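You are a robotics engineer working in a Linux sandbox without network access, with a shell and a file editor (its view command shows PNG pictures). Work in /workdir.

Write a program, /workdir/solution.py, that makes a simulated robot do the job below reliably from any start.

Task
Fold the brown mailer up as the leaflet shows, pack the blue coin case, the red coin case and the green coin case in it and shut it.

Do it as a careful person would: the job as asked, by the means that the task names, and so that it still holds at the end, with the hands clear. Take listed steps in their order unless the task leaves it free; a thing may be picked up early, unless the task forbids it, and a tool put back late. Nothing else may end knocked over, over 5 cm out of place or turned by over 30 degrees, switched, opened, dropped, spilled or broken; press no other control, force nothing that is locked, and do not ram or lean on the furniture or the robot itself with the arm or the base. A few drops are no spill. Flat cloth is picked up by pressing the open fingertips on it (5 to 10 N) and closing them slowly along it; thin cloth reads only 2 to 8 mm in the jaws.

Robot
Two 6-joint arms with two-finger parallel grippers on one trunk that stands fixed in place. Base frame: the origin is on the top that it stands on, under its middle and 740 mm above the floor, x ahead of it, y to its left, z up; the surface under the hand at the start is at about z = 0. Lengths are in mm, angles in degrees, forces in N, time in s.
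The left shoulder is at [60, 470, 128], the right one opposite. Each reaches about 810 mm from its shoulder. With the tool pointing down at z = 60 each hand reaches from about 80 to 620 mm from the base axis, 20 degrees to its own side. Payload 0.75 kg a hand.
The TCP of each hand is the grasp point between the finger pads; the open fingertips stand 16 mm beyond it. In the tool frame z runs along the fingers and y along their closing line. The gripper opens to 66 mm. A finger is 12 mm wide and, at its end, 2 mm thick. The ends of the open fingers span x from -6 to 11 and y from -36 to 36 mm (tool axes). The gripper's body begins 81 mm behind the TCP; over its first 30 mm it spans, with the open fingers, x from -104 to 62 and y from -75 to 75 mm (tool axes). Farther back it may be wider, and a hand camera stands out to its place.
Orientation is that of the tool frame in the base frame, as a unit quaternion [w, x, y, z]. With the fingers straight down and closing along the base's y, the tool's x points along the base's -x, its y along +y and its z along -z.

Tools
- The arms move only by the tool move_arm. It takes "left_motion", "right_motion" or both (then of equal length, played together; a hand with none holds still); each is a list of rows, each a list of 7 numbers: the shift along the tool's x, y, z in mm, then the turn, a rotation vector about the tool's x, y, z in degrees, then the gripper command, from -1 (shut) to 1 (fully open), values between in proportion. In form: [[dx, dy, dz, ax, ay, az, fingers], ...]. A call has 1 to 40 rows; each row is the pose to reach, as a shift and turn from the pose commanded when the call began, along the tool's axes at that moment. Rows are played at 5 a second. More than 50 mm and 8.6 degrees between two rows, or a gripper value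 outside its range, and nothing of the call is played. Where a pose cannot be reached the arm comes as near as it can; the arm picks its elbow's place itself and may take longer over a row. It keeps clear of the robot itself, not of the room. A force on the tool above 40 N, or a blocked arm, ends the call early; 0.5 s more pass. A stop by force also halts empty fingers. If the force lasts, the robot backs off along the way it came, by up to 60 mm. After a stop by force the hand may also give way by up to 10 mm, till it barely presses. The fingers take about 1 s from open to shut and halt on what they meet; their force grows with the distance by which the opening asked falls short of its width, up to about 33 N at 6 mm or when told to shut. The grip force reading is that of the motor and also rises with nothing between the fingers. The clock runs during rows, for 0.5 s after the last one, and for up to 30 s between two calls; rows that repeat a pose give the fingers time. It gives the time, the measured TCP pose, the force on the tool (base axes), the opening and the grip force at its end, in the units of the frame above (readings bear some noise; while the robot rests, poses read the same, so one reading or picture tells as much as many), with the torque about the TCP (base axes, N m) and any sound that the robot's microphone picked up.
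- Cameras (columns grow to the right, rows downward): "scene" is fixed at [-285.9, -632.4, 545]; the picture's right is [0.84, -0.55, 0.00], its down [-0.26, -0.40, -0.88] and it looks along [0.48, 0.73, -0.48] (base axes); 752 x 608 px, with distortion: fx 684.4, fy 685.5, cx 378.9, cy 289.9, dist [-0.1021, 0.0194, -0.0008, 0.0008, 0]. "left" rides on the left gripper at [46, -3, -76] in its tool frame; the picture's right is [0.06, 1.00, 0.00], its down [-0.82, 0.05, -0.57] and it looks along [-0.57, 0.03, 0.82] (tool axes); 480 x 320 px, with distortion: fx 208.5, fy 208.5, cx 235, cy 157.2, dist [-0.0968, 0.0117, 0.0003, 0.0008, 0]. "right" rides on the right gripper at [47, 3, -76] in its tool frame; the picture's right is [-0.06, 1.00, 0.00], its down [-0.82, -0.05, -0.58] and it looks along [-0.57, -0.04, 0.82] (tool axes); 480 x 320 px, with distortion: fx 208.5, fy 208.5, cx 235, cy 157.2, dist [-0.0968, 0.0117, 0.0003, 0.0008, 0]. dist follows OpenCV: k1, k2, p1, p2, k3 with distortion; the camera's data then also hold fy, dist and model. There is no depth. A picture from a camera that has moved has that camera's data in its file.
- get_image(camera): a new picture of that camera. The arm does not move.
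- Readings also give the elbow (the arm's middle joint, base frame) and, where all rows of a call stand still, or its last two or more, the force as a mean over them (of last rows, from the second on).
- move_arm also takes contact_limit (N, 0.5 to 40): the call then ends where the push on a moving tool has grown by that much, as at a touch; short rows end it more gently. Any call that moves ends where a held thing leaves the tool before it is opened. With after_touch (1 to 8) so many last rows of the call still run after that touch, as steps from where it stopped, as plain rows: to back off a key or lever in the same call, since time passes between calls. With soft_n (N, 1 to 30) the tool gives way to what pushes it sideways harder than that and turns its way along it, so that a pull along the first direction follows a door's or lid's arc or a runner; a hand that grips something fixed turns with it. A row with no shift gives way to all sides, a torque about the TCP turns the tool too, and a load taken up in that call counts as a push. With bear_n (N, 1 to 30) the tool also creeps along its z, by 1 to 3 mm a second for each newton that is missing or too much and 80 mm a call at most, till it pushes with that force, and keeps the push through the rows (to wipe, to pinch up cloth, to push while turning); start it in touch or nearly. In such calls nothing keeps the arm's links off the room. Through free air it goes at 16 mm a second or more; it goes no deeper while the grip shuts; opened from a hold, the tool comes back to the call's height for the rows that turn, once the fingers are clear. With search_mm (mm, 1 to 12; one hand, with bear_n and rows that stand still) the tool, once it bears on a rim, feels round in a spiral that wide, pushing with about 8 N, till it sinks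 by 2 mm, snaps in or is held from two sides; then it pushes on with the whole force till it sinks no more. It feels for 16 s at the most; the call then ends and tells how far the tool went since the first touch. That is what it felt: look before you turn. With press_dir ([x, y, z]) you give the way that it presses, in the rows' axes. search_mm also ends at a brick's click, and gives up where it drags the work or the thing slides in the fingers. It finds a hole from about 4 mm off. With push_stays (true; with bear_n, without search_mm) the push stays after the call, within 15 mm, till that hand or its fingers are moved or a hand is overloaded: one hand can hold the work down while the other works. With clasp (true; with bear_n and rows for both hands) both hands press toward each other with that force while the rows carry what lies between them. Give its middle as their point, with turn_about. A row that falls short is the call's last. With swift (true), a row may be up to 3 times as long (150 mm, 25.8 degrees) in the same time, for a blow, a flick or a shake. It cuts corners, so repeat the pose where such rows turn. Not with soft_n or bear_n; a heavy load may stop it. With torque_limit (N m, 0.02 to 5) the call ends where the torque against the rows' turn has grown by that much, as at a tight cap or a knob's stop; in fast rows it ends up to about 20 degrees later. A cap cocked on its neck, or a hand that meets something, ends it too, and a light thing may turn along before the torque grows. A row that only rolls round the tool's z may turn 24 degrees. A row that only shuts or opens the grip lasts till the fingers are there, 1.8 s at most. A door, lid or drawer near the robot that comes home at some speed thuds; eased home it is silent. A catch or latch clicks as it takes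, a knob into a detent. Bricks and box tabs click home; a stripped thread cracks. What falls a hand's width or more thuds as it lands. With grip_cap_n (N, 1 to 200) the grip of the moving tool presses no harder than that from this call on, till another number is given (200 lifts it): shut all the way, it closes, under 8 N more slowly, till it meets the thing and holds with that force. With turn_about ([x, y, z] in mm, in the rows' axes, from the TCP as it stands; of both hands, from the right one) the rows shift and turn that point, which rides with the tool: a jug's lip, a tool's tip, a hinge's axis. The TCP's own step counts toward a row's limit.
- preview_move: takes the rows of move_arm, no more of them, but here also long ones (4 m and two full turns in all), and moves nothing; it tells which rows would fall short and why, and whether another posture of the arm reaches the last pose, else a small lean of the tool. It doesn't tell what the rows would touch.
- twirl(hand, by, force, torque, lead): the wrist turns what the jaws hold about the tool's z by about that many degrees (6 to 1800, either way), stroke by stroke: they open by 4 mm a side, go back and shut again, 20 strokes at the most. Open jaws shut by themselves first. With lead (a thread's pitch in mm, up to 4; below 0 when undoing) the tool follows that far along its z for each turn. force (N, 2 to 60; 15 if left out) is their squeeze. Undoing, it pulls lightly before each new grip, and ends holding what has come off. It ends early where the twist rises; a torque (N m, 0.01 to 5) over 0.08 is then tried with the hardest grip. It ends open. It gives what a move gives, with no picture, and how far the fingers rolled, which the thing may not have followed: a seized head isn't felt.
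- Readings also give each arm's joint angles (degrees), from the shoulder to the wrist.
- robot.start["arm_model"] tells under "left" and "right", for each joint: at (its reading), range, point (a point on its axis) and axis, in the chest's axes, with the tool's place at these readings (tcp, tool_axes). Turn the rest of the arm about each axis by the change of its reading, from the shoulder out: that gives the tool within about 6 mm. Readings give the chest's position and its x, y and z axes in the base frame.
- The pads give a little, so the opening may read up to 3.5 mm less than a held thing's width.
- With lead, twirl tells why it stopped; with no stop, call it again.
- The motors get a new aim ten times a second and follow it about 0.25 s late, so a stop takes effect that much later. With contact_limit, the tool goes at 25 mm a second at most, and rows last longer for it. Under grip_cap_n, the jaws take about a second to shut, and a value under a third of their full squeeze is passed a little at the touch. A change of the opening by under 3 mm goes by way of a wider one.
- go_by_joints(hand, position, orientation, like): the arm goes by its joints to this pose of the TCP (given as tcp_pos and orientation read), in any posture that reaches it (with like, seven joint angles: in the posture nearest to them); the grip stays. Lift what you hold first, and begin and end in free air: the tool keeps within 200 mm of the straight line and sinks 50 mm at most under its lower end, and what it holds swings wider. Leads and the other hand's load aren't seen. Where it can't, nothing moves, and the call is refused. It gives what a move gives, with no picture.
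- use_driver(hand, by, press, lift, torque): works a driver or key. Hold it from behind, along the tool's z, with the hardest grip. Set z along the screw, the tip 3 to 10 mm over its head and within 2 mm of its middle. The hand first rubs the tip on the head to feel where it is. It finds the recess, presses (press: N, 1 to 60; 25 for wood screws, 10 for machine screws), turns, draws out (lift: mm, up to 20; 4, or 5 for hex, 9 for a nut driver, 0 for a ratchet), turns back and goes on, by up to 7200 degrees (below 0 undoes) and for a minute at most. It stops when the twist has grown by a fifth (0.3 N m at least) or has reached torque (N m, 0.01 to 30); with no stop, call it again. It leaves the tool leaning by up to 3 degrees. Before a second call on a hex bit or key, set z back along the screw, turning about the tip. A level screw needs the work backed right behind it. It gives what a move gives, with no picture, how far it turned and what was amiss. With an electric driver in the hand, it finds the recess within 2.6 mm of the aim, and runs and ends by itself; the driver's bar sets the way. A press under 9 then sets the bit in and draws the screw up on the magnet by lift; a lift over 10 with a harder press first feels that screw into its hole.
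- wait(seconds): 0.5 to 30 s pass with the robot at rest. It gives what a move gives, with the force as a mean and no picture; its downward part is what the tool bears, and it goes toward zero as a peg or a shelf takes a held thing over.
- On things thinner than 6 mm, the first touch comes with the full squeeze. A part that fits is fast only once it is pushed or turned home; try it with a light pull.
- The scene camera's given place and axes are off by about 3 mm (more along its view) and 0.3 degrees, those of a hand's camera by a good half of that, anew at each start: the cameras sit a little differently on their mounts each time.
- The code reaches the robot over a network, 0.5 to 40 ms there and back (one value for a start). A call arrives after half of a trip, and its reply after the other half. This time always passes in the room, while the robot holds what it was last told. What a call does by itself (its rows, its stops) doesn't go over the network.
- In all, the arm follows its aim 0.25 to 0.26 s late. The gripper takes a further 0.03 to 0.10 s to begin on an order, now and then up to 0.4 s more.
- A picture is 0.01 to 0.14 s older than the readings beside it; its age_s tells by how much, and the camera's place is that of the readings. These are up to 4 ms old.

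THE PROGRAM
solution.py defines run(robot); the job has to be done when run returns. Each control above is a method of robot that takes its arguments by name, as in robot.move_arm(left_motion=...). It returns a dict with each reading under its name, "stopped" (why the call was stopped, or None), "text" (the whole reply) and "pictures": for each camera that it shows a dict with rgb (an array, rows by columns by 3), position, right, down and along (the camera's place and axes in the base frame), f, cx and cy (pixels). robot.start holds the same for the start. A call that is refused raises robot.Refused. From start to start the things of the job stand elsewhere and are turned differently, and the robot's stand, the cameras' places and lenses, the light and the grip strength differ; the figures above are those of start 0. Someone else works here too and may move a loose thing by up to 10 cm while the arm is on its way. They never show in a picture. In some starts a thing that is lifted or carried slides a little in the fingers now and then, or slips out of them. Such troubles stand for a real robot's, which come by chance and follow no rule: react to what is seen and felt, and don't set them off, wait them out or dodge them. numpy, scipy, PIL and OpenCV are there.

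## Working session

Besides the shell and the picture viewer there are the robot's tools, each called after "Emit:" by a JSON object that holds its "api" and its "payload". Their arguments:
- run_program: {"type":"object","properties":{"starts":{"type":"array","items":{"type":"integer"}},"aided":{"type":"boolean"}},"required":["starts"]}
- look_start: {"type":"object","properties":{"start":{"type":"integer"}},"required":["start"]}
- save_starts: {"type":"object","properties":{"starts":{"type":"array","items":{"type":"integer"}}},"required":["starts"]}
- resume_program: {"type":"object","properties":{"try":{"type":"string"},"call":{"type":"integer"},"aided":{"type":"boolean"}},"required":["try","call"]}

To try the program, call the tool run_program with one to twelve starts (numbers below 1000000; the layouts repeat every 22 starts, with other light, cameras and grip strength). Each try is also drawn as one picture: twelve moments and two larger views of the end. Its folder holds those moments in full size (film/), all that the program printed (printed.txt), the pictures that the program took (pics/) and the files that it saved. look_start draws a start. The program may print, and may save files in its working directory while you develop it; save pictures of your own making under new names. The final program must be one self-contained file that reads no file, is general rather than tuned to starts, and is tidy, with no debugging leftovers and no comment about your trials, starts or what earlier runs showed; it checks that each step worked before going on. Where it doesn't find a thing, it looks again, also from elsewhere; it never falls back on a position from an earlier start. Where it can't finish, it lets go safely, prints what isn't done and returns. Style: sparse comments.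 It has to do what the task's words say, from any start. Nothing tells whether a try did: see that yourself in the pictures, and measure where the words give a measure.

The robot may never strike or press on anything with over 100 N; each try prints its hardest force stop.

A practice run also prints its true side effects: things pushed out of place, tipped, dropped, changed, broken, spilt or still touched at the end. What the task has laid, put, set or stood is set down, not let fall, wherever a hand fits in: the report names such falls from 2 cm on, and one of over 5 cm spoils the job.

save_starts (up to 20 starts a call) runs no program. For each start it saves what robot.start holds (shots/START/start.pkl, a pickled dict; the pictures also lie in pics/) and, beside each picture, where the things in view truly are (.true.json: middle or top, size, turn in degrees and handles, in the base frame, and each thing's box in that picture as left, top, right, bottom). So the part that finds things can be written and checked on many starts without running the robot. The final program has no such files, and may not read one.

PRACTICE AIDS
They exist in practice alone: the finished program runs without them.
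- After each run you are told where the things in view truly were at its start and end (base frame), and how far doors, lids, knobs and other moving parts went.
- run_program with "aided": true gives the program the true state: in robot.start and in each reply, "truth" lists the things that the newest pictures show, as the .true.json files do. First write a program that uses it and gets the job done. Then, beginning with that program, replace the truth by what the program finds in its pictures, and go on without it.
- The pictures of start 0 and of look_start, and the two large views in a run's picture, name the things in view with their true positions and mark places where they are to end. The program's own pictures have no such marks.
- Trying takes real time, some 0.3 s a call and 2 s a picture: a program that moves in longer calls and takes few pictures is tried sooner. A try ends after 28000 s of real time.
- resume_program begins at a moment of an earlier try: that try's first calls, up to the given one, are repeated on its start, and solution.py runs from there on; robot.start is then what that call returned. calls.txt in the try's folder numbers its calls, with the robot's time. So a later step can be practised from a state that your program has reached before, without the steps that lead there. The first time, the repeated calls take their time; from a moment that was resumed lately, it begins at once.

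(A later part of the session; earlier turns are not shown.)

```bash
cd /workdir && cat src/arm.py src/box.py src/cam.py src/kin.py
```

```text
HANDS = ('left', 'right')
FRICTION = np.array([.18, .45, .52, .16, .19, .2])
COMPLY = np.array([.25, .14, .16, .23, .23, .5])
SAG = np.array([[0, 0, 0, 0], [-.98, -.87, -.15, -.26], [0, -.3, -.14, .4], [0, 0, -.92, -.16], [0, 0, -.39, -.19], [0, 0, 0, .85]])
TIP = np.array([2.5, 0, 16])

class Stuck(Exception):
    pass

def levers(hand, q):
    pts, axes, p, R = chain(hand, q)
    links = np.array([pts[2] - pts[1], pts[3] - pts[2], p - pts[3], R[:, 0] * 100])
    return axes @ np.cross(links, [0, 0, -1]).T / 300

def jaw(gap): return float(np.clip(gap / 33 - 1, -1, 1))

class Arm:
    """A pose is x, y, z of the point between the fingertips, the three angles of held(), the opening and the force
    that the tips are to exert. The soft joints are led ahead of their aim by their sag, their friction and that force."""

    def __init__(self, rig, hand):
        self.rig, self.hand = rig, hand
        self.shift, self.offset = np.zeros(3), np.zeros(6)
        self.lean, self.bias = np.zeros(6), np.zeros(6)
        self.aim = np.r_[np.zeros(6), 66., 0, 0, 0]
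        self.resync()

    def resync(self):
        self.cmd, self.q_aim = self.tcp, self.q
        self.aim = np.r_[self.pose, self.aim[6], 0, 0, 0]

    @property
    def tcp(self):
        r = self.rig.last
        return np.array(r[self.hand + '_tcp_pos']), q2R(r[self.hand + '_orientation'])

    @property
    def q(self):
        q = joints(self.rig.last, self.hand)
        fine = ik(self.hand, *self.tcp, q)
        return q if fine is None or np.abs(fine - q).max() > 1.5 else fine

    @property
    def pose(self):
        p, R = fk(self.hand, self.q + self.offset)
        w = -R[:, 2]
        lean = w[:2] / max(np.hypot(*w[:2]), 1e-9) * np.degrees(np.arccos(np.clip(w[2], -1, 1)))
        x = vec2R([-lean[1], lean[0], 0]).T @ R[:, 0]
        mid = 100 * SIDE[self.hand]
        cam = (np.degrees(np.arctan2(x[1], x[0])) - mid + 180) % 360 - 180 + mid
        return np.r_[p + R @ TIP + self.shift, cam, lean]

    @property
    def gap(self): return self.rig.last[self.hand + '_finger_gap']

    @property
    def force(self): return np.array(self.rig.last[self.hand + '_ft_force'])

    @property
    def miss(self): return self.pose[:3] - self.aim[:3]

    def solve(self, x, like):
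        R = held(*x[3:6])
        q = ik(self.hand, x[:3] - R @ TIP - self.shift, R, like)
        if q is None or (q < LIMITS[:, 0] + 2).any() or (q > LIMITS[:, 1] - 2).any():
            raise Stuck(f'the {self.hand} arm cannot reach {np.round(x[:6])}')
        return q - self.offset

    def led(self, q, load=(0, 0, 0)):
        push = COMPLY * (load @ jacobian(self.hand, q)[:3]) / 1000
        lever = levers(self.hand, q)
        friction = FRICTION + [0, .56 * abs(lever[1] @ [1, .7, .3, 0]), 0, 0, 0, 0]
        return fk(self.hand, q + (SAG * lever).sum(1) + friction * self.lean + self.bias + push)

    def swing(self, x):
        """Goes by the joints, which also ties later rows to a known commanded pose."""
        q = self.solve(x, self.q_aim)
        self.lean, self.bias = np.clip((q - self.q_aim) / .15, -1, 1), np.zeros(6)
        p, R = self.led(q)
        self.rig.last = self.rig.robot.go_by_joints(hand=self.hand, position=p.tolist(), orientation=R2q(R), like=np.insert(q, 2, 0).tolist())
        self.cmd, self.q_aim, self.aim = (p, R), q, np.r_[x[:6], self.aim[6], 0, 0, 0]

    def route(self, poses, step=12., turn=6., ease=False):
        """Rows of even pace from the present aim through these poses."""
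        way = np.array([self.aim, *poses], float)
        d = np.diff(way, axis=0)
        spin = [np.linalg.norm(rvec(held(*a[3:6]).T @ held(*(a[3:6] + e[3:6] / 8)))) * 8 for a, e in zip(way, d)]
        cost = np.max([np.linalg.norm(d[:, :3], axis=1) / step, np.array(spin) / turn, np.abs(d[:, 6]) / 16], 0)
        s = np.r_[0, np.cumsum(cost + 1e-6)]
        pace = np.ones(max(1, int(np.ceil(s[-1] - 1e-3))))
        if ease: pace = np.r_[.4, pace, .35]
        return list(np.array([np.interp(np.cumsum(pace) / pace.sum() * s[-1], s, c) for c in way.T]).T)

    def commands(self, rows, steady=False):
        qs = [self.q_aim]
        for x in rows:
            qs.append(self.solve(x, qs[-1]))
        out = []
        for q, x in zip(qs[1:], rows):
            if not steady: self.lean = np.clip(self.lean + (q - self.q_aim) / .15, -1, 1)
            self.bias = self.bias * np.exp(-np.abs(q - self.q_aim).max() / 25)
            self.q_aim, self.aim = q, np.array(x, float)
            out.append((*self.led(q, x[7:]), jaw(x[6])))
        return out

    def follow(self, poses, step=12., turn=6., **kw):
        return self.rig.play({self: self.route(poses, step, turn)}, **kw)

    def travel(self, *poses): return self.rig.travel({self: poses})

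    def moved(self, dx=0., dy=0., dz=0., gap=None):
        x = self.aim.copy()
        x[:3] += dx, dy, dz
        if gap is not None: x[6] = gap
        return x

    def settle(self, within=1., tries=3):
        for _ in range(tries):
            if np.linalg.norm(self.miss) < within: break
            err = self.q_aim - self.q
            for j in np.flatnonzero(np.abs(err) > .05):
                if np.sign(err[j]) * self.lean[j] > .6:
                    self.bias[j] += err[j] * .9
                else:
                    self.lean[j] = np.sign(err[j]) * .65
            self.rig.play({self: [self.aim]})

    def level(self, z):
        """The tips are known to be at this height now."""
        dz = z - self.pose[2]
        self.shift[2] += dz
        self.aim[2] += dz

    def touch(self, z, force=8., step=1.5):
        """Sinks until the tips bear on a surface that lies at this height."""
        while self.force[2] < force:
            if self.aim[2] < z - 22: raise Stuck(f'the {self.hand} hand found nothing to touch')
            self.follow([self.moved(dz=-step)])
        self.level(z)

    def press(self, z, force):
        """Comes down on a surface at this height and goes on pressing on it."""
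        self.touch(z, 7.)
        self.bear(z, force)

    def bear(self, z, force):
        x = np.r_[self.aim[:2], z, self.aim[3:9], -force]
        self.q_aim = self.solve(x, self.q_aim)
        self.follow([x])

    def give(self, way):
        """Millimetres that the tips yield to each newton along this way."""
        J = jacobian(self.hand, self.q_aim)
        lever = way @ (J[:3] + np.cross(J[3:].T, held(*self.aim[3:6]) @ TIP).T)
        return (COMPLY * lever ** 2).sum() * np.pi / 180e3

    def unload(self, dz=8.):
        x = self.moved()
        x[2], x[7:] = max(x[2], self.pose[2]) + dz, 0
        return x

class Rig:
    def __init__(self, robot):
        self.robot, self.last = robot, robot.start
        self.left, self.right = Arm(self, 'left'), Arm(self, 'right')

    def travel(self, ways):
        return self.play({arm: arm.route(poses, 42, 13, True) for arm, poses in ways.items()}, swift=True)

    def play(self, rows, steady=False, **kw):
        longest = (140, 25) if kw.get('swift') else (48, 8.4)
        cmds = {arm: self.even(arm.cmd, arm.commands(r, steady), *longest) for arm, r in rows.items()}
        n = max(map(len, cmds.values()))
        heard = ''
        for i in range(0, n, 40):
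            args = {}
            for arm, c in cmds.items():
                part = (c + [c[-1]] * (n - len(c)))[i:i + 40]
                p0, R0 = arm.cmd
                args[arm.hand + '_motion'] = [[*map(float, R0.T @ (p - p0)), *map(float, rvec(R0.T @ R)), g] for p, R, g in part]
                arm.cmd = part[-1][:2]
            self.last = self.robot.move_arm(**args, **kw)
            heard += self.last['text']
            if self.last['stopped'] or 'out of reach' in self.last['text']:
                for arm in cmds: arm.resync()
                raise Stuck(str(self.last['stopped'] or 'out of reach'))
        return heard

    @staticmethod
    def even(a, cmds, step, turn):
        out = []
        for b in cmds:
            d, w = b[0] - a[0], rvec(a[1].T @ b[1])
            n = max(1, int(np.ceil(max(np.linalg.norm(d) / step, np.linalg.norm(w) / turn))))
            out += [(a[0] + d * k / n, a[1] @ vec2R(w * k / n), b[2]) for k in range(1, n + 1)]
            a = b
        return out

def both(half): return half + [(u, -v) for u, v in half[::-1]]

def blank():
    """Each panel's parent, a point on its crease, the way out from it, and its outline, all on the flat blank.
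    u runs toward the lid and v to the left of that."""
    notch = [(-112, 10), (-105, 7), (-102, 0.01)]
    panels = {
        'base': (None, None, None, both([(-55.5, 93.4), (55.5, 93.4)])),
        'front': ('base', (-55.5, 0), (-1, 0), both([(-55.5, 89.8), (-112, 89.8)] + notch)),
        'back': ('base', (55.5, 0), (1, 0), both([(55.5, 89.8), (113.4, 89.8)])),
        'lid': ('back', (113.4, 0), (1, 0), both([(113.4, 82), (221.1, 82)])),
        'tuck': ('lid', (221.1, 0), (1, 0), both([(221.1, 76.5), (255, 76.5), (266, 71.5), (271, 60)]))}
    for s in (1, -1):
        def add(name, parent, v, outline):
            panels[name, s] = (parent, (0, s * v), (0, s), [(a, s * b) for a, b in outline])
        ear = [(58.5, 89.8), (58.5, 137), (62, 140.5), (94, 140.5), (109, 116), (111, 89.8)]
        add('back ear', 'back', 89.8, ear)
        add('front ear', 'front', 89.8, [(-a, b) for a, b in ear])
        add('outer', 'base', 93.4, [(-56.5, 93.4), (-56.5, 151.2), (56.5, 151.2), (56.5, 93.4)])
        add('top', ('outer', s), 151.2, [(-53, 151.2), (-53, 158.2), (53, 158.2), (53, 151.2)])
        add('inner', ('top', s), 158.2, [(-52.5, 158.2), (-50.5, 208), (-38, 208), (-36, 213), (-20, 213), (-18, 208),
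                                         (18, 208), (20, 213), (36, 213), (38, 208), (50.5, 208), (52.5, 158.2)])
        add('wing', 'lid', 82, [(117, 82), (117.5, 90), (120, 96), (129.5, 108), (146, 120), (162.5, 131.2), (197.6, 131.2), (216, 82)])
    return panels

PANELS = blank()
CARD = 3.

def fold(angles):
    """For each panel, the turn and shift that take it from the flat blank to its place at these angles."""
    out = {}
    for name, (parent, at, way, _) in PANELS.items():
        if parent is None:
            out[name] = np.eye(3), np.zeros(3)
            continue
        A, t = out[parent]
        h = np.array([*at, CARD / 2])
        R = rot([way[1], -way[0], 0], angles.get(name, 0))
        out[name] = A @ R, t + A @ (h - R @ h)
    return out

def held(cam, lu=0, lv=0):
    """A hand that points down with its camera toward this bearing, then leans its wrist toward +u and +v."""
    return vec2R([-lv, lu, 0]) @ rz(cam) @ np.diag([1., -1, -1])
import cv2

class Cam:
    """A picture with its lens; C holds the camera's right, down and along as columns."""
    def __init__(self, pic):
        self.rgb = np.asarray(pic['rgb'])
        self.p = np.array(pic['position'], float)
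        u, _, vt = np.linalg.svd(np.array([pic['right'], pic['down'], pic['along']], float).T)
        self.C = u @ vt
        self.f = np.array([pic['f'], pic.get('fy', pic['f'])], float)
        self.c = np.array([pic['cx'], pic['cy']], float)
        self.dist = np.array(pic.get('dist', [0] * 5), float)
        self.h, self.w = self.rgb.shape[:2]

    def project(self, X, p=None, C=None):
        Y = (np.asarray(X, float) - (self.p if p is None else p)) @ (self.C if C is None else C)
        z = np.maximum(Y[..., 2], 1e-3)
        x, y = np.clip(Y[..., 0] / z, -2.2, 2.2), np.clip(Y[..., 1] / z, -2.2, 2.2)
        k1, k2, p1, p2, k3 = self.dist
        r = x * x + y * y
        g = 1 + r * (k1 + r * (k2 + r * k3))
        uv = np.stack([x * g + 2 * p1 * x * y + p2 * (r + 2 * x * x), y * g + p1 * (r + 2 * y * y) + 2 * p2 * x * y], -1)
        return np.where(((Y[..., 2] > 5) & (r < 4))[..., None], uv * self.f + self.c, -1e3)

    def rays(self, uv):
        K = np.array([[self.f[0], 0, self.c[0]], [0, self.f[1], self.c[1]], [0, 0, 1]])
        crit = (cv2.TERM_CRITERIA_COUNT, 20, 0)
        xy = cv2.undistortPointsIter(np.asarray(uv, float).reshape(-1, 1, 2), K, self.dist, None, None, crit)[:, 0]
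        return np.c_[xy, np.ones(len(xy))] @ self.C.T

    def on_plane(self, uv, z):
        d = self.rays(uv)
        return self.p + d * ((z - self.p[2]) / d[:, 2])[:, None]
import numpy as np
from scipy.spatial.transform import Rotation as Rot

def rot(axis, deg):
    axis = np.asarray(axis, float)
    return Rot.from_rotvec(axis / np.linalg.norm(axis) * np.radians(deg)).as_matrix()
def rx(d):
    c, s = np.cos(np.radians(d)), np.sin(np.radians(d))
    return np.array([[1, 0, 0], [0, c, -s], [0, s, c]])
def ry(d):
    c, s = np.cos(np.radians(d)), np.sin(np.radians(d))
    return np.array([[c, 0, s], [0, 1, 0], [-s, 0, c]])
def rz(d):
    c, s = np.cos(np.radians(d)), np.sin(np.radians(d))
    return np.array([[c, -s, 0], [s, c, 0], [0, 0, 1]])
def q2R(q): return Rot.from_quat([q[1], q[2], q[3], q[0]]).as_matrix()
def R2q(R):
    q = Rot.from_matrix(R).as_quat()
    return [float(q[3]), float(q[0]), float(q[1]), float(q[2])]
def rvec(R): return Rot.from_matrix(R).as_rotvec(degrees=True)
def vec2R(v): return Rot.from_rotvec(v, degrees=True).as_matrix()
DOWN = np.diag([-1., 1, -1])

SHOULDER = {'left': np.array([60., 470., 128.]), 'right': np.array([60., -470., 128.])}
SIDE = {'left': 1, 'right': -1}
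UPPER, FORE, HAND, CRANK = 305.94, 300.0, 199.7, 11.31
LIMITS = np.array([[-175, 175], [-104, 70], [2, 178], [-175, 175], [-105, 126], [-175, 175]], float)

def chain(hand, q):
    """Points on the six joint axes, the axes, and the tool's pose."""
    s = SIDE[hand]
    A = rz(-s * q[0])
    p0 = SHOULDER[hand]
    elbow = p0 + A @ ry(q[1] + CRANK)[:, 2] * UPPER
    B = A @ ry(q[1] + q[2])
    wrist = elbow + B[:, 2] * FORE
    C = B @ rz(-s * q[3])
    D = C @ ry(q[4])
    R = D @ rz(-s * q[5])
    p = wrist + D[:, 2] * HAND
    axes = np.array([[0, 0, -s], A[:, 1], A[:, 1], -s * B[:, 2], C[:, 1], -s * D[:, 2]])
    return np.array([p0, p0, elbow, wrist, wrist, wrist]), axes, p, R

def fk(hand, q): return chain(hand, q)[2:]

def jacobian(hand, q):
    pts, axes, p, _ = chain(hand, q)
    return np.vstack([np.cross(axes, p - pts).T, axes.T])

def ik(hand, p, R, like=None):
    s = SIDE[hand]
    w = np.asarray(p) - R[:, 2] * HAND - SHOULDER[hand]
    az = np.degrees(np.arctan2(w[1], w[0]))
    d = np.linalg.norm(w)
    if d > UPPER + FORE - 1: return None
    polar = np.degrees(np.arctan2(np.hypot(w[0], w[1]), w[2]))
    a = np.degrees(np.arccos(np.clip((UPPER ** 2 + d * d - FORE ** 2) / (2 * UPPER * d), -1, 1)))
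    b = np.degrees(np.arccos(np.clip((FORE ** 2 + d * d - UPPER ** 2) / (2 * FORE * d), -1, 1)))
    q1 = polar - a - CRANK
    q2 = polar + b - q1
    M = (rz(az) @ ry(q1 + q2)).T @ R
    pitch = np.degrees(np.arccos(np.clip(M[2, 2], -1, 1)))
    r1 = np.degrees(np.arctan2(M[1, 2], M[0, 2]))
    r2 = np.degrees(np.arctan2(M[2, 1], -M[2, 0]))
    wrap = lambda x: (x + 180) % 360 - 180
    qs = [np.array([-s * az, q1, q2, -s * r1, pitch, -s * r2]),
          np.array([-s * az, q1, q2, wrap(-s * r1 + 180), -pitch, wrap(-s * r2 + 180)])]
    return qs[0] if like is None else min(qs, key=lambda q: np.abs(q - like).sum())

def joints(reading, hand): return np.array(reading[hand + '_joint angles'])[[0, 1, 3, 4, 5, 6]]
```

```bash
cd /workdir && cat src/dev.py mk.py last.sh all.sh fake.py; cat d11.py; cat opt.py; cat geo.py
```

```text
import pickle, base64, traceback
np.set_printoptions(precision=1, suppress=True, linewidth=200)
def nm(k): return k.replace('right ', 'R').replace('left ', 'L').replace(' wall', '').replace('wall ', '').replace(' flap', '').replace('lid wing', 'wing')
class Spy:
    def __init__(self, robot):
        self._r = robot; self.start = robot.start; self.Refused = robot.Refused
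        self.log = [('start', {}, robot.start)]; self.n = 0; self.t = robot.start.get('t')
        self.out = open('notes.txt', 'w'); self.marks = []
    def __getattr__(self, name):
        f = getattr(self._r, name)
        def g(**kw):
            r = f(**kw); self.n += 1; self.t = r.get('t') or self.t
            self.log.append((name, kw, r))
            for l in r['text'].split('\n'):
                if not l.startswith(('left_', 'right_', 't:', 'chest', 'taken')) and 'joints allow' not in l and l.strip() and not l.startswith('truth'): self.say('   #', self.n, l[:200])
            return r
        return g
    def say(self, *a):
        print(*a, file=self.out, flush=True)
    def save(self):
        pickle.dump(self.log, open('log.pkl', 'wb')); pickle.dump(self.marks, open('marks.pkl', 'wb'))
    def state(self, cams=('scene',), tag=''):
        seen = {}
        for c in cams:
            r = self.get_image(camera=c)
            for t in r.get('truth') or []: seen[t['name'].replace('brown mailer ', '')] = t
        m = seen.get('brown mailer', {})
        self.say(f'[{self.n}] {tag} t={self.t}', m.get('centre'), m.get('yaw'), m.get('tilt'), ' '.join(f"{nm(k)}={t['now']}" for k, t in sorted(seen.items()) if 'now' in t and abs(t['now']) > .7))
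        for k, t in seen.items():
            if 'cloth' in k and tag[:5] in ('start', 'drawn', 'lid f'): self.say('       cloth', t['centre'], [c[:2] for c in t.get('own_corners', [])], t.get('corners'))
        return seen
def dev_look(self, tag, *arms, keep=False, scene=None):
    spy = self.robot
    if type(spy._r).__name__ == 'Fake': return spy._r.look(self, tag)
    seen = spy.state([a.hand for a in arms] + ['scene'] * bool(scene or not arms), tag)
    spy.marks.append((spy.n, tag, self.place.copy(), dict(self.angles)))
    B = rz(self.place[2])
    for a in (self.left, self.right):
        if a.aim[2] < 170 or a in arms: spy.say('      ', a.hand[0], 'tip', B.T @ (a.pose[:3] - [*self.place[:2], 0]), 'miss', B.T @ a.miss, 'F', B.T @ a.force, 'gap', a.gap, 'shift', a.shift)
    m = seen.get('brown mailer')
    if m and not keep:
        from_ = self.place.copy(); self.place = np.array([*m['centre'][:2], (m['yaw'] + 90 + 180) % 360 - 180], float)
        if np.abs(self.place - from_).max() < 1.1: self.place = from_
    if not keep or 'ear held' in tag or 'ear down' in tag:
        for k, n in (('back', 'back wall'), ('lid', 'lid')):
            if n in seen and 'back' in self.angles: self.angles[k] = seen[n]['now']
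    self.seen = seen
Job.look = dev_look
def dev_need(self, name, least):
    if hasattr(self, 'seen') and name in self.seen and self.seen[name]['now'] < least: raise Stuck(name + ' did not fold')
Job.need = dev_need
def snap(job):
    d = {k: v for k, v in job.__dict__.items() if k not in ('robot', 'rig', 'left', 'right')}
    d['arms'] = {a.hand: {k: v for k, v in a.__dict__.items() if k != 'rig'} for a in (job.left, job.right)}
    d['last'] = {k: v for k, v in job.rig.last.items() if k != 'pictures'}
    return pickle.dumps(d)
def run(robot):
    spy = Spy(robot); job = Job(spy); steps = list(Job.STEPS)
    job.left.shift[:] = [0, 0, -2]; job.right.shift[:] = [2, 0, -4]
    job.left.resync(); job.right.resync()
    if SNAP:
        d = pickle.loads(base64.b64decode(SNAP[2])); spy.n = SNAP[1]; steps = steps[steps.index(SNAP[0]):]
        for h, a in d.pop('arms').items(): getattr(job, h).__dict__.update(a)
        job.rig.last = d.pop('last'); job.__dict__.update(d)
    try:
        for s in steps:
            open(f'snap_{s}.pkl', 'wb').write(pickle.dumps((s, spy.n, base64.b64encode(snap(job)).decode())))
            spy.say('==', s, spy.n, spy.t)
            if s == UNTIL: break
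            getattr(job, s)()
        else: open('snap_end.pkl', 'wb').write(pickle.dumps(('end', spy.n, base64.b64encode(snap(job)).decode()))); spy.say('== end', spy.n, spy.t)
    except Exception:
        spy.say(traceback.format_exc()); print('ERROR')
        try: job.look('error', job.left, job.right)
        except Exception: pass
    spy.save()
    return job
#!/usr/bin/env python3
"""mk.py [snap=RUN/STEP[:AS]] [until=STEP] [out=FILE]"""
import sys,pickle,py_compile,time
a=dict(x.split('=') for x in sys.argv[1:])
parts=a.get('parts','kin,cam,box,arm,job,dev').split(',')
src=''.join(open(f'/workdir/src/{p}.py').read() for p in parts)
S=None
if 'snap' in a:
    run,step=a['snap'].split('/'); step,_,name=step.partition(':')
    import glob; d=glob.glob(f'/workdir/runs/{run}*')[0]
    S=pickle.load(open(f'{d}/snap_{step}.pkl','rb')); S=(name or S[0],S[1],S[2]); print('resume',d.split('/')[-1],'call',S[1])
src+=f'\nSNAP = {S!r}\nUNTIL = {a.get("until")!r}\n'
out=a.get('out','/workdir/solution.py'); open(out,'w').write(src); py_compile.compile(out,doraise=True); print(time.strftime('%T'))
#!/bin/bash
cd /workdir; R=$(ls -dt runs/*/ | head -1); ln -sfn /workdir/$R last; date +%T; echo $R; cut -c1-260 last/notes.txt | tail -${1:-80}
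#!/bin/bash
# all.sh N [pattern]: notes of the last N runs
cd /workdir; date +%T; for R in $(ls -d runs/*/ | sort | tail -$1); do echo "### $R"; grep -E "${2:-.}" $R/notes.txt | cut -c1-${3:-220}; done; ln -sfn /workdir/$R last
"""Runs the job against a kinematic stand-in and reports the least clearances."""
import sys,pickle,subprocess,os
import des3, numpy as np
from des3 import clear
subprocess.run(['python3','/workdir/mk.py','out=/tmp/sol.py']+[a for a in sys.argv[1:] if a.startswith(('until','parts','snap'))],check=True,stdout=subprocess.DEVNULL)
opt=dict(a.split('=') for a in sys.argv[1:])
G={}; exec(open('/tmp/sol.py').read(),G)
class Fake:
    fake=1
    class Refused(Exception): pass
    def __init__(s,n):
        s.start=pickle.load(open(f'/workdir/shots/{n}/start.pkl','rb')); s.r=dict(s.start); s.t=0; s.job=None
        import json,glob
        for f in glob.glob(f'/workdir/shots/{n}/**/*.true.json',recursive=True):
            d=json.load(open(f)); d=d if isinstance(d,list) else d.get('things',d)
            for t in d:
                if t['name']=='brown mailer': s.place0=np.array([*t['centre'][:2],(t['yaw']+270)%360-180],float)
        s.frames=[]
    def look(s,job,tag):
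        if tag=='start': job.place=s.place0.copy()
        if tag.startswith('drawn'): job.place[0]=22
        if tag.startswith('dragged'): job.place[:2]+=[job.table_edge-26-job.at(-112,job.hook,0,0)[0],205+max(job.place[2],0)-job.place[1]]
        s.frames.append(des3.scene(job.angles,[des3.H(s.local(job,a.aim)) for a in (job.left,job.right)]))
    def local(s,job,x):
        B=G['rz'](job.place[2]); return [*(B.T@(x[:3]-[*job.place[:2],0])),x[3]-job.place[2],*(B[:2,:2].T@x[4:6]),x[6]]
    def wait(s,seconds): s.t+=seconds; return dict(s.r,t=s.t,text='',stopped=None)
    def go_by_joints(s,hand,**kw):
        s.t+=2; p,R=np.array(kw['position']),G['q2R'](kw['orientation']); s.r[hand+'_tcp_pos']=p.tolist(); s.r[hand+'_orientation']=kw['orientation']; s.r[hand+'_joint angles']=kw['like']
        return dict(s.r,t=s.t,text='',stopped=None)
    def move_arm(s,**kw):
        job=s.job
        if 'snap' in opt and not s.t: s.r=dict(job.rig.last)
        for a in (job.left,job.right):
            if a.hand+'_motion' not in kw: continue
            s.t+=(len(kw[a.hand+'_motion'])*.2+.5)/sum(k.endswith('motion') for k in kw)
            p,R=G['fk'](a.hand,a.q_aim); z=a.aim[2]
            s.r[a.hand+'_tcp_pos']=p.tolist(); s.r[a.hand+'_orientation']=G['R2q'](R); s.r[a.hand+'_joint angles']=np.insert(a.q_aim,2,0).tolist()
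            s.r[a.hand+'_ft_force']=[0,0,3-a.aim[9] if a.aim[9] else 3+(9 if any(f.function=='touch' and z<f.frame.f_locals['z'] for f in inspect.stack()) else 0)]; s.r[a.hand+'_finger_gap']=max(a.aim[6],getattr(s,'gap',0))
        return dict(s.r,t=s.t,text='heard: click'*any(f.function=='click_home' for f in inspect.stack()),stopped=None)
fk=Fake(int(opt.get('start',7))); lim=float(opt.get('lim',12))
init=G['Job'].__init__
def init2(self,robot): init(self,robot); fk.job=self
G['Job'].__init__=init2
play=G['Rig'].play
import inspect
def play2(self,rows,**kw):
    job=fk.job; n=max(map(len,rows.values())); worst={}; F=des3.fold(job.angles)
    for i in range(n if not any(f.function in ('drag','shift_box') for f in inspect.stack()) else 0):
        hands={a.hand:fk.local(job,(rows[a][min(i,len(rows[a])-1)] if a in rows else a.aim)) for a in (job.left,job.right)}
        for k,v in clear(job.angles,hands,job.place[:2],job.place[2],F=F).items():
            if k[0] in 'LR' and not any(a.hand[0].upper()==k[0] for a in rows): continue
            if '/' in k and k[0] in 'LR' and not kw.get('swift') and k.split('/')[1][0] in 'f': continue
            if v<worst.get(k,(lim,))[0]: worst[k]=(v,i)
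    if worst:
        fr=[f for f in inspect.stack()[1:] if 'self' in f.frame.f_locals and f.frame.f_locals['self'] is job]
        print(f'  t={fk.t:.0f}','<'.join(f.function for f in fr),'swift' if kw.get('swift') else '',f'n={n}',' '.join(f'{k}={v:.0f}@{i}' for k,(v,i) in sorted(worst.items(),key=lambda t:t[1])[:6]))
    return play(self,rows,**kw)
G['Rig'].play=play2
miss=G['Arm'].miss.fget
def miss2(self):
    f=inspect.stack()[1]
    return f.frame.f_locals['out']*9 if f.function=='pry' else miss(self)
G['Arm'].miss=property(miss2)
os.makedirs('/tmp/fk',exist_ok=True); os.chdir('/tmp/fk'); G['run'](fk); print(''.join(l for l in open('notes.txt') if 'click' not in l[-8:])[-1500:])
from opt import *
B={'front':87,'back':84,'lid':9,**side_done(-1),**side_done(1)}
def byf(x,way):
    x=np.array(x,float); y=held(*x[3:6])[:,1]; return [*(x[:3]-y*np.sign(y@way)*x[6]/2),*x[3:]]
def wing(s,cam,hc,other):
    worker,holder=('left','right') if s>0 else ('right','left')
    def make(x):
        hold=[x[0],-s*89.9,28,hc,x[1],0,10]; out=[]
        for w,r,off,gap,lam in ((0,65,12,0,9),(0,40,5,0,12),(45,40,4,30,20),(90,40,1,60,14),(125,40,0,42,9),(160,39,0,16,9)):
            A={**B,'lid':lam,('wing',s):w,('wing',-s):other}; R,t=fold(A)['wing',s]; p=R@[113.4+54,s*(82+r),-off]+t
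            lu,lv,c=[np.interp(w,[0,90,160],x[i:i+3]) for i in (2,5,8)]
            out.append((A,{worker:byf([*p,cam+s*c,lu,s*lv,gap],[-1,0,0]),holder:hold},{(worker,('wing',s)):45,(worker,'lid'):60*(w>100),**wall_grip(holder,-s)}))
        return out
    return make
def tuck(cam,bc):
    def make(x):
        stop=[62,x[0],42,bc+x[1],x[2],x[3],50]; out=[]; W={**B,('wing',1):92,('wing',-1):92}
        for tau,lam in ((0,9),(50,9),(100,x[6])):
            A={**W,'tuck':tau,'lid':lam}; R,t=fold(A)['tuck']; p=R@[221.1+20,x[4],1.5]+t
            M=vec2R([0,-(84+lam+tau-90),0])@held(cam,0,x[5]); out.append((A,{'left':[*p,*angles_of(M),4],'right':stop},{('left','tuck'):-1,('right','back'):30}))
        return out
    return make
def close(cam,bc):
    def make(x):
        stop=[62,x[0],42,bc+x[1],x[2],x[3],50]; out=[]; W={**B,('wing',1):92,('wing',-1):92}
        for k,(tau,lam) in enumerate(((55,12),(90,25),(102,50),(104,70),(95,82))):
            A={**W,'tuck':tau,'lid':lam}; R,t=fold(A)['tuck']; p=R@[221.1+26,x[4],-3]+t
            out.append((A,{'left':[*p,cam+x[5],np.interp(k,[0,4],x[6:8]),x[8],0],'right':stop},{('left','tuck'):30,('right','back'):30}))
        return out
    return make
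def angles_of(R):
    w=-R[:,2]; lean=w[:2]/max(np.hypot(*w[:2]),1e-9)*np.degrees(np.arccos(np.clip(w[2],-1,1))); x=vec2R([-lean[1],lean[0],0]).T@R[:,0]
    return [np.degrees(np.arctan2(x[1],x[0])),*lean]
if __name__=='__main__':
    st=(205,140,-5); m=sys.argv[1]; ss=(10,8,6)
    if m=='w':
        for s,other in ((1,0),(-1,92)):
            for cam in (90,-90):
                search(wing(s,cam,0,other),st,[-15,-24,15,0,0,55,55,55,0,0,0],[4,4,6,3,1,8,8,8,6,3,1],it=160,tag=f'wing {s} cam {cam}',ss=ss)
    else:
        for cam in (90,-90):
            for bc in (0,180): search(tuck(cam,bc),st,[-20,0,35,-25,0,10,12],[10,10,8,8,10,10,4],it=160,tag=f'tuck {cam} stop {bc}',ss=ss)
        for cam in (0,90,180): search(close(cam,180),st,[-20,0,35,-25,0,0,-5,-50,5],[10,10,8,8,8,15,8,8,8],it=160,tag=f'close {cam}',ss=ss)
"""General station optimiser: make(x) gives frames (angles, {hand: pose in box frame}, {(hand,panel): above})."""
from d5 import *
def evaluate(frames,c,yaw,skip=()):
    o={}; Q={'left':[],'right':[]}
    def add(d,i):
        for k,v in d.items():
            if any(k.startswith(s) for s in skip): continue
            if v<o.get(k,(99,))[0]: o[k]=(v,i)
    last=None
    for i,(A,hands,touch) in enumerate(frames):
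        F=fold(A)
        if i in (0,len(frames)-1): add(card(A,c,yaw),i)
        W={}
        for h,x in hands.items():
            ow,w=world(h,x,c,yaw); add({k+('%d'%i if v==-50 else ''):v for k,v in ow.items()},i); W[h]=w
            if w: Q[h].append(w['q'])
            p,R,g=H(x); k=h[0].upper(); d={k+':table':to_table(p,R,g)[0]}
            for n,(M,t) in F.items():
                if touch.get((h,n))==-1: continue
                X=CL[n]@M.T+t
                if X[:,2].max()<4: continue
                e,part=dist(X,p,R,g,above=touch.get((h,n),0))
                if part.startswith('f'): e+=6+14*((h,n) in touch)
                if e<60: d[f'{k}:{nm(n)}/{part}']=e-1.5
            add(d,i)
        if len(hands)==2:
            e,k=hand_hand(H(hands['left']),H(hands['right'])); add({'hands/'+k:e},i)
            a,b=W['left'],W['right']
            if a and b: add({'links':min(dist(a['links'],b['p'],b['R'],b['g'])[0]-32,dist(b['links'],a['p'],a['R'],a['g'])[0]-32,np.linalg.norm(a['links'][:,None]-b['links'],axis=2).min()-64)},i)
    for h,q in Q.items():
        if q:
            q=np.unwrap(np.array(q),axis=0,period=360); k=h[0].upper()
            add({k+':roll':1.5*max(175-np.abs(q[:,5]+j).max() for j in (-360,0,360)),k+':pitch':q[:,4].min()*1.2},0)
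    return o
def search(make,st,x0,sig,it=300,seed=0,ss=(20,16,9),skip=(),pen=.25,tag=''):
    rng=np.random.default_rng(seed); x0=np.r_[st,x0].astype(float); sig=np.r_[ss,sig].astype(float); w=np.r_[0,0,0,np.ones(len(sig)-3)]
    ev=lambda x: evaluate(make(x[3:]),x[:2],x[2],skip)
    def sc(x):
        v=np.array([t[0] for t in ev(x).values()]); return -np.log(np.exp(-np.maximum(v[v<40],-60)/6).sum()+1e-3)*6-pen*(w*((x-x0)/(sig+1e-9))**2).sum()
    x=x0; b=sc(x)
    for i in range(it):
        y=x+sig*rng.normal(size=len(x))*(rng.random(len(x))<.35)*(1.2-i/it); q=sc(y)
        if q>b: x,b=y,q
    print(tag,'score',round(b,1),'station',x[:3].round(),x[3:].round(),'\n     ',' '.join(f'{k}={v[0]:.0f}@{v[1]}' for k,v in sorted(ev(x).items(),key=lambda t:t[1][0])[:9] if v[0]<35),flush=True)
    return x
def side_done(s): return {('back ear',s):90,('front ear',s):90,('outer',s):90,('top',s):80,('inner',s):100}
def wall_grip(hand,s): return {(hand,(n,s)):-1 for n in ('outer','top','inner','back ear','front ear')}
import numpy as np, cv2
from scipy.spatial import ConvexHull
for f in ('kin','box'): exec(open(f'/workdir/src/{f}.py').read())
np.set_printoptions(precision=1,suppress=True,linewidth=200)
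TIP=np.array([2.5,0,16])
def bx(x,y,z): return np.array([[a,b,c] for a in x for b in y for c in z],float)
def pieces(gap):
    P={}
    for s in (1,-1):
        sec=lambda z,x0,x1,t: [[x,s*(gap/2+y),z] for x in (x0,x1) for y in (0,t)]
        P[f'f{s}']=np.array(sec(16,-2,8,1.7)+sec(-38,-23,18,23),float)
        P[f'g{s}']=np.array(sec(-38,-23,18,23)+sec(-55,-29,28,26)+sec(-80,-29,28,26),float)
    P['rail']=bx((-38,30),(-75,75),(-80,-108)); P['cam']=bx((30,62),(-22,22),(-74,-100))
    P['big']=bx((-58,-110),(-62,62),(-92,-145)); P['motor']=bx((-58,35),(-33,33),(-108,-230))
    return {k:v-TIP for k,v in P.items()}
_c={}
def hulls(gap):
    g=int(round(gap/2)*2)
    if g not in _c:
        o={}
        for k,v in pieces(g).items():
            h=ConvexHull(v); eq=np.unique(h.equations.round(4),axis=0)
            pts=[v[a]+(v[b]-v[a])*t for s in h.simplices for a,b in((s[0],s[1]),(s[1],s[2]),(s[0],s[2])) for t in np.linspace(0,1,int(np.linalg.norm(v[a]-v[b])/9)+2)]
            o[k]=(v,eq,np.unique(np.round(pts,1),axis=0),h.simplices)
        _c[g]=o
    return _c[g]
def cloud(name):
    P=np.array(PANELS[name][3],float); out=[]
    for a,b in zip(P,np.roll(P,-1,0)): out+=[a+(b-a)*t for t in np.linspace(0,1,int(np.linalg.norm(b-a)/3)+2)]
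    for u in np.arange(P[:,0].min(),P[:,0].max(),8):
        for v in np.arange(P[:,1].min(),P[:,1].max(),8):
            if cv2.pointPolygonTest(P.astype(np.float32),(u,v),False)>0: out.append([u,v])
    return np.c_[np.array(out),np.full(len(out),1.5)]
CL={n:cloud(n) for n in PANELS}
def dist(X,p,R,gap,above=0):
    Y=(X-p)@R
    if above: Y=Y[np.linalg.norm(Y,axis=1)>above]
    if not len(Y): return 999,''
    return min(((Y@eq[:,:3].T+eq[:,3]).max(1).min(),k) for k,(v,eq,_,_) in hulls(gap).items())
def to_panels(p,R,gap,angles,skip=(),F=None):
    F=F or fold(angles); o={}
    for n,(A,t) in F.items():
        if n in skip: continue
        X=CL[n]@A.T+t
        if X[:,2].max()<4: continue
        d,k=dist(X,p,R,gap); o[n]=(d-1.5,k)
    return o
def to_table(p,R,gap): return min(((v@R.T+p)[:,2].min(),k) for k,(v,*_) in hulls(gap).items() if k[0]!='f')
def hand_hand(a,b):
    X=np.vstack([h[2] for h in hulls(a[2]).values()])@a[1].T+a[0]; Y=np.vstack([h[2] for h in hulls(b[2]).values()])@b[1].T+b[0]
    return min(dist(X,*b),dist(Y,*a))
def draw(items,eye,ctr,size=(520,400),sc=1.1):
    z=np.array(eye,float); z/=np.linalg.norm(z); x=np.cross([0,0,1] if abs(z[2])<.99 else [1,0,0],z); x/=np.linalg.norm(x); y=np.cross(z,x)
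    W,H=size; im=np.full((H,W,3),245,np.uint8); zb=np.full((H,W),-1e9,np.float32); gx,gy=np.meshgrid(np.arange(W),np.arange(H))
    for P,col in items:
        Q=(P-ctr)@np.c_[x,y,z]; S=np.c_[W/2+Q[:,0]*sc,H/2-Q[:,1]*sc,Q[:,2]]
        n=np.cross(S-S.mean(0),np.roll(S,-1,0)-S.mean(0)).sum(0); m=np.zeros((H,W),np.uint8); pts=S[:,:2].round().astype(np.int32); cv2.fillPoly(m,[pts],1)
        if len(P)>3: cv2.polylines(m,[pts],True,2)
        if abs(n[2])<1e-6*np.linalg.norm(n)+1e-9: continue
        yy,xx=np.nonzero(m); c=S.mean(0); d=np.clip(c[2]-(n[0]*(xx-c[0])+n[1]*(yy-c[1]))/n[2],S[:,2].min(),S[:,2].max())
        nn=np.cross(P-P.mean(0),np.roll(P,-1,0)-P.mean(0)).sum(0); sh=.55+.45*abs(nn@[.3,.5,.8])/np.linalg.norm(nn)
        ok=d>zb[yy,xx]; yy,xx=yy[ok],xx[ok]; zb[yy,xx]=d[ok]; im[yy,xx]=np.array(col)*sh*np.where(m[yy,xx]==2,.5,1)[:,None]
    return im
def scene(angles,hands,T=(np.eye(3),np.zeros(3))):
    it=[]
    for n,(A,t) in fold(angles).items():
        P=np.array(PANELS[n][3],float); it.append(((np.c_[P,np.full(len(P),1.5)]@A.T+t)@T[0].T+T[1],(110,170,220)))
    for (p,R,g),col in zip(hands,((200,120,90),(100,190,110))):
        for k,(v,eq,_,S) in hulls(g).items(): it+=[(v[s]@R.T+p,(60,60,230) if k=='cam' else col) for s in S]
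    return it
```

```bash
cd /workdir && ls runs | tail -30; ls runs/047_start7 runs/047_start7/pics | head -80; cat runs/047_start7/printed.txt | tail -40
```

```text
023_start7
024_start7
025_start7
026_start7
027_start7
028_start7
029_start7
030_start7
031_start7
032_start7
033_start7
034_start17
034_start5
034_start7
035_start17
035_start6
036_start14
036_start17
036_start7
037_start7
038_start7
039_start7
040_start7
041_start7
042_start7
043_start7
044_start7
045_start7
046_start7
047_start7
runs/047_start7:
calls.txt
film
film.png
log.pkl
marks.pkl
notes.txt
pics
printed.txt
snap_end.pkl
snap_left_ears.pkl
snap_left_hold.pkl
snap_left_wall.pkl
snap_right_click.pkl
solution.py

runs/047_start7/pics:
223_right.json
223_right.png
226_right.json
226_right.png
228_right.json
228_right.png
230_right.json
230_right.png
234_right.json
234_right.png
239_right.json
239_right.png
241_right.json
241_right.png
250_right.json
250_right.png
253_right.json
253_right.png
256_left.json
256_left.png
258_left.json
258_left.png
262_left.json
262_left.png
265_left.json
265_left.png
267_left.json
267_left.png
269_left.json
269_left.png
272_left.json
272_left.png
276_left.json
276_left.png
278_left.json
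278_left.png
281_left.json
281_left.png
284_left.json
284_left.png
286_left.json
286_left.png
287_right.json
287_right.png
289_left.json
289_left.png
292_left.json
292_left.png
294_left.json
294_left.png
297_left.json
297_left.png
299_left.json
299_left.png
301_left.json
301_left.png
305_left.json
305_left.png
```

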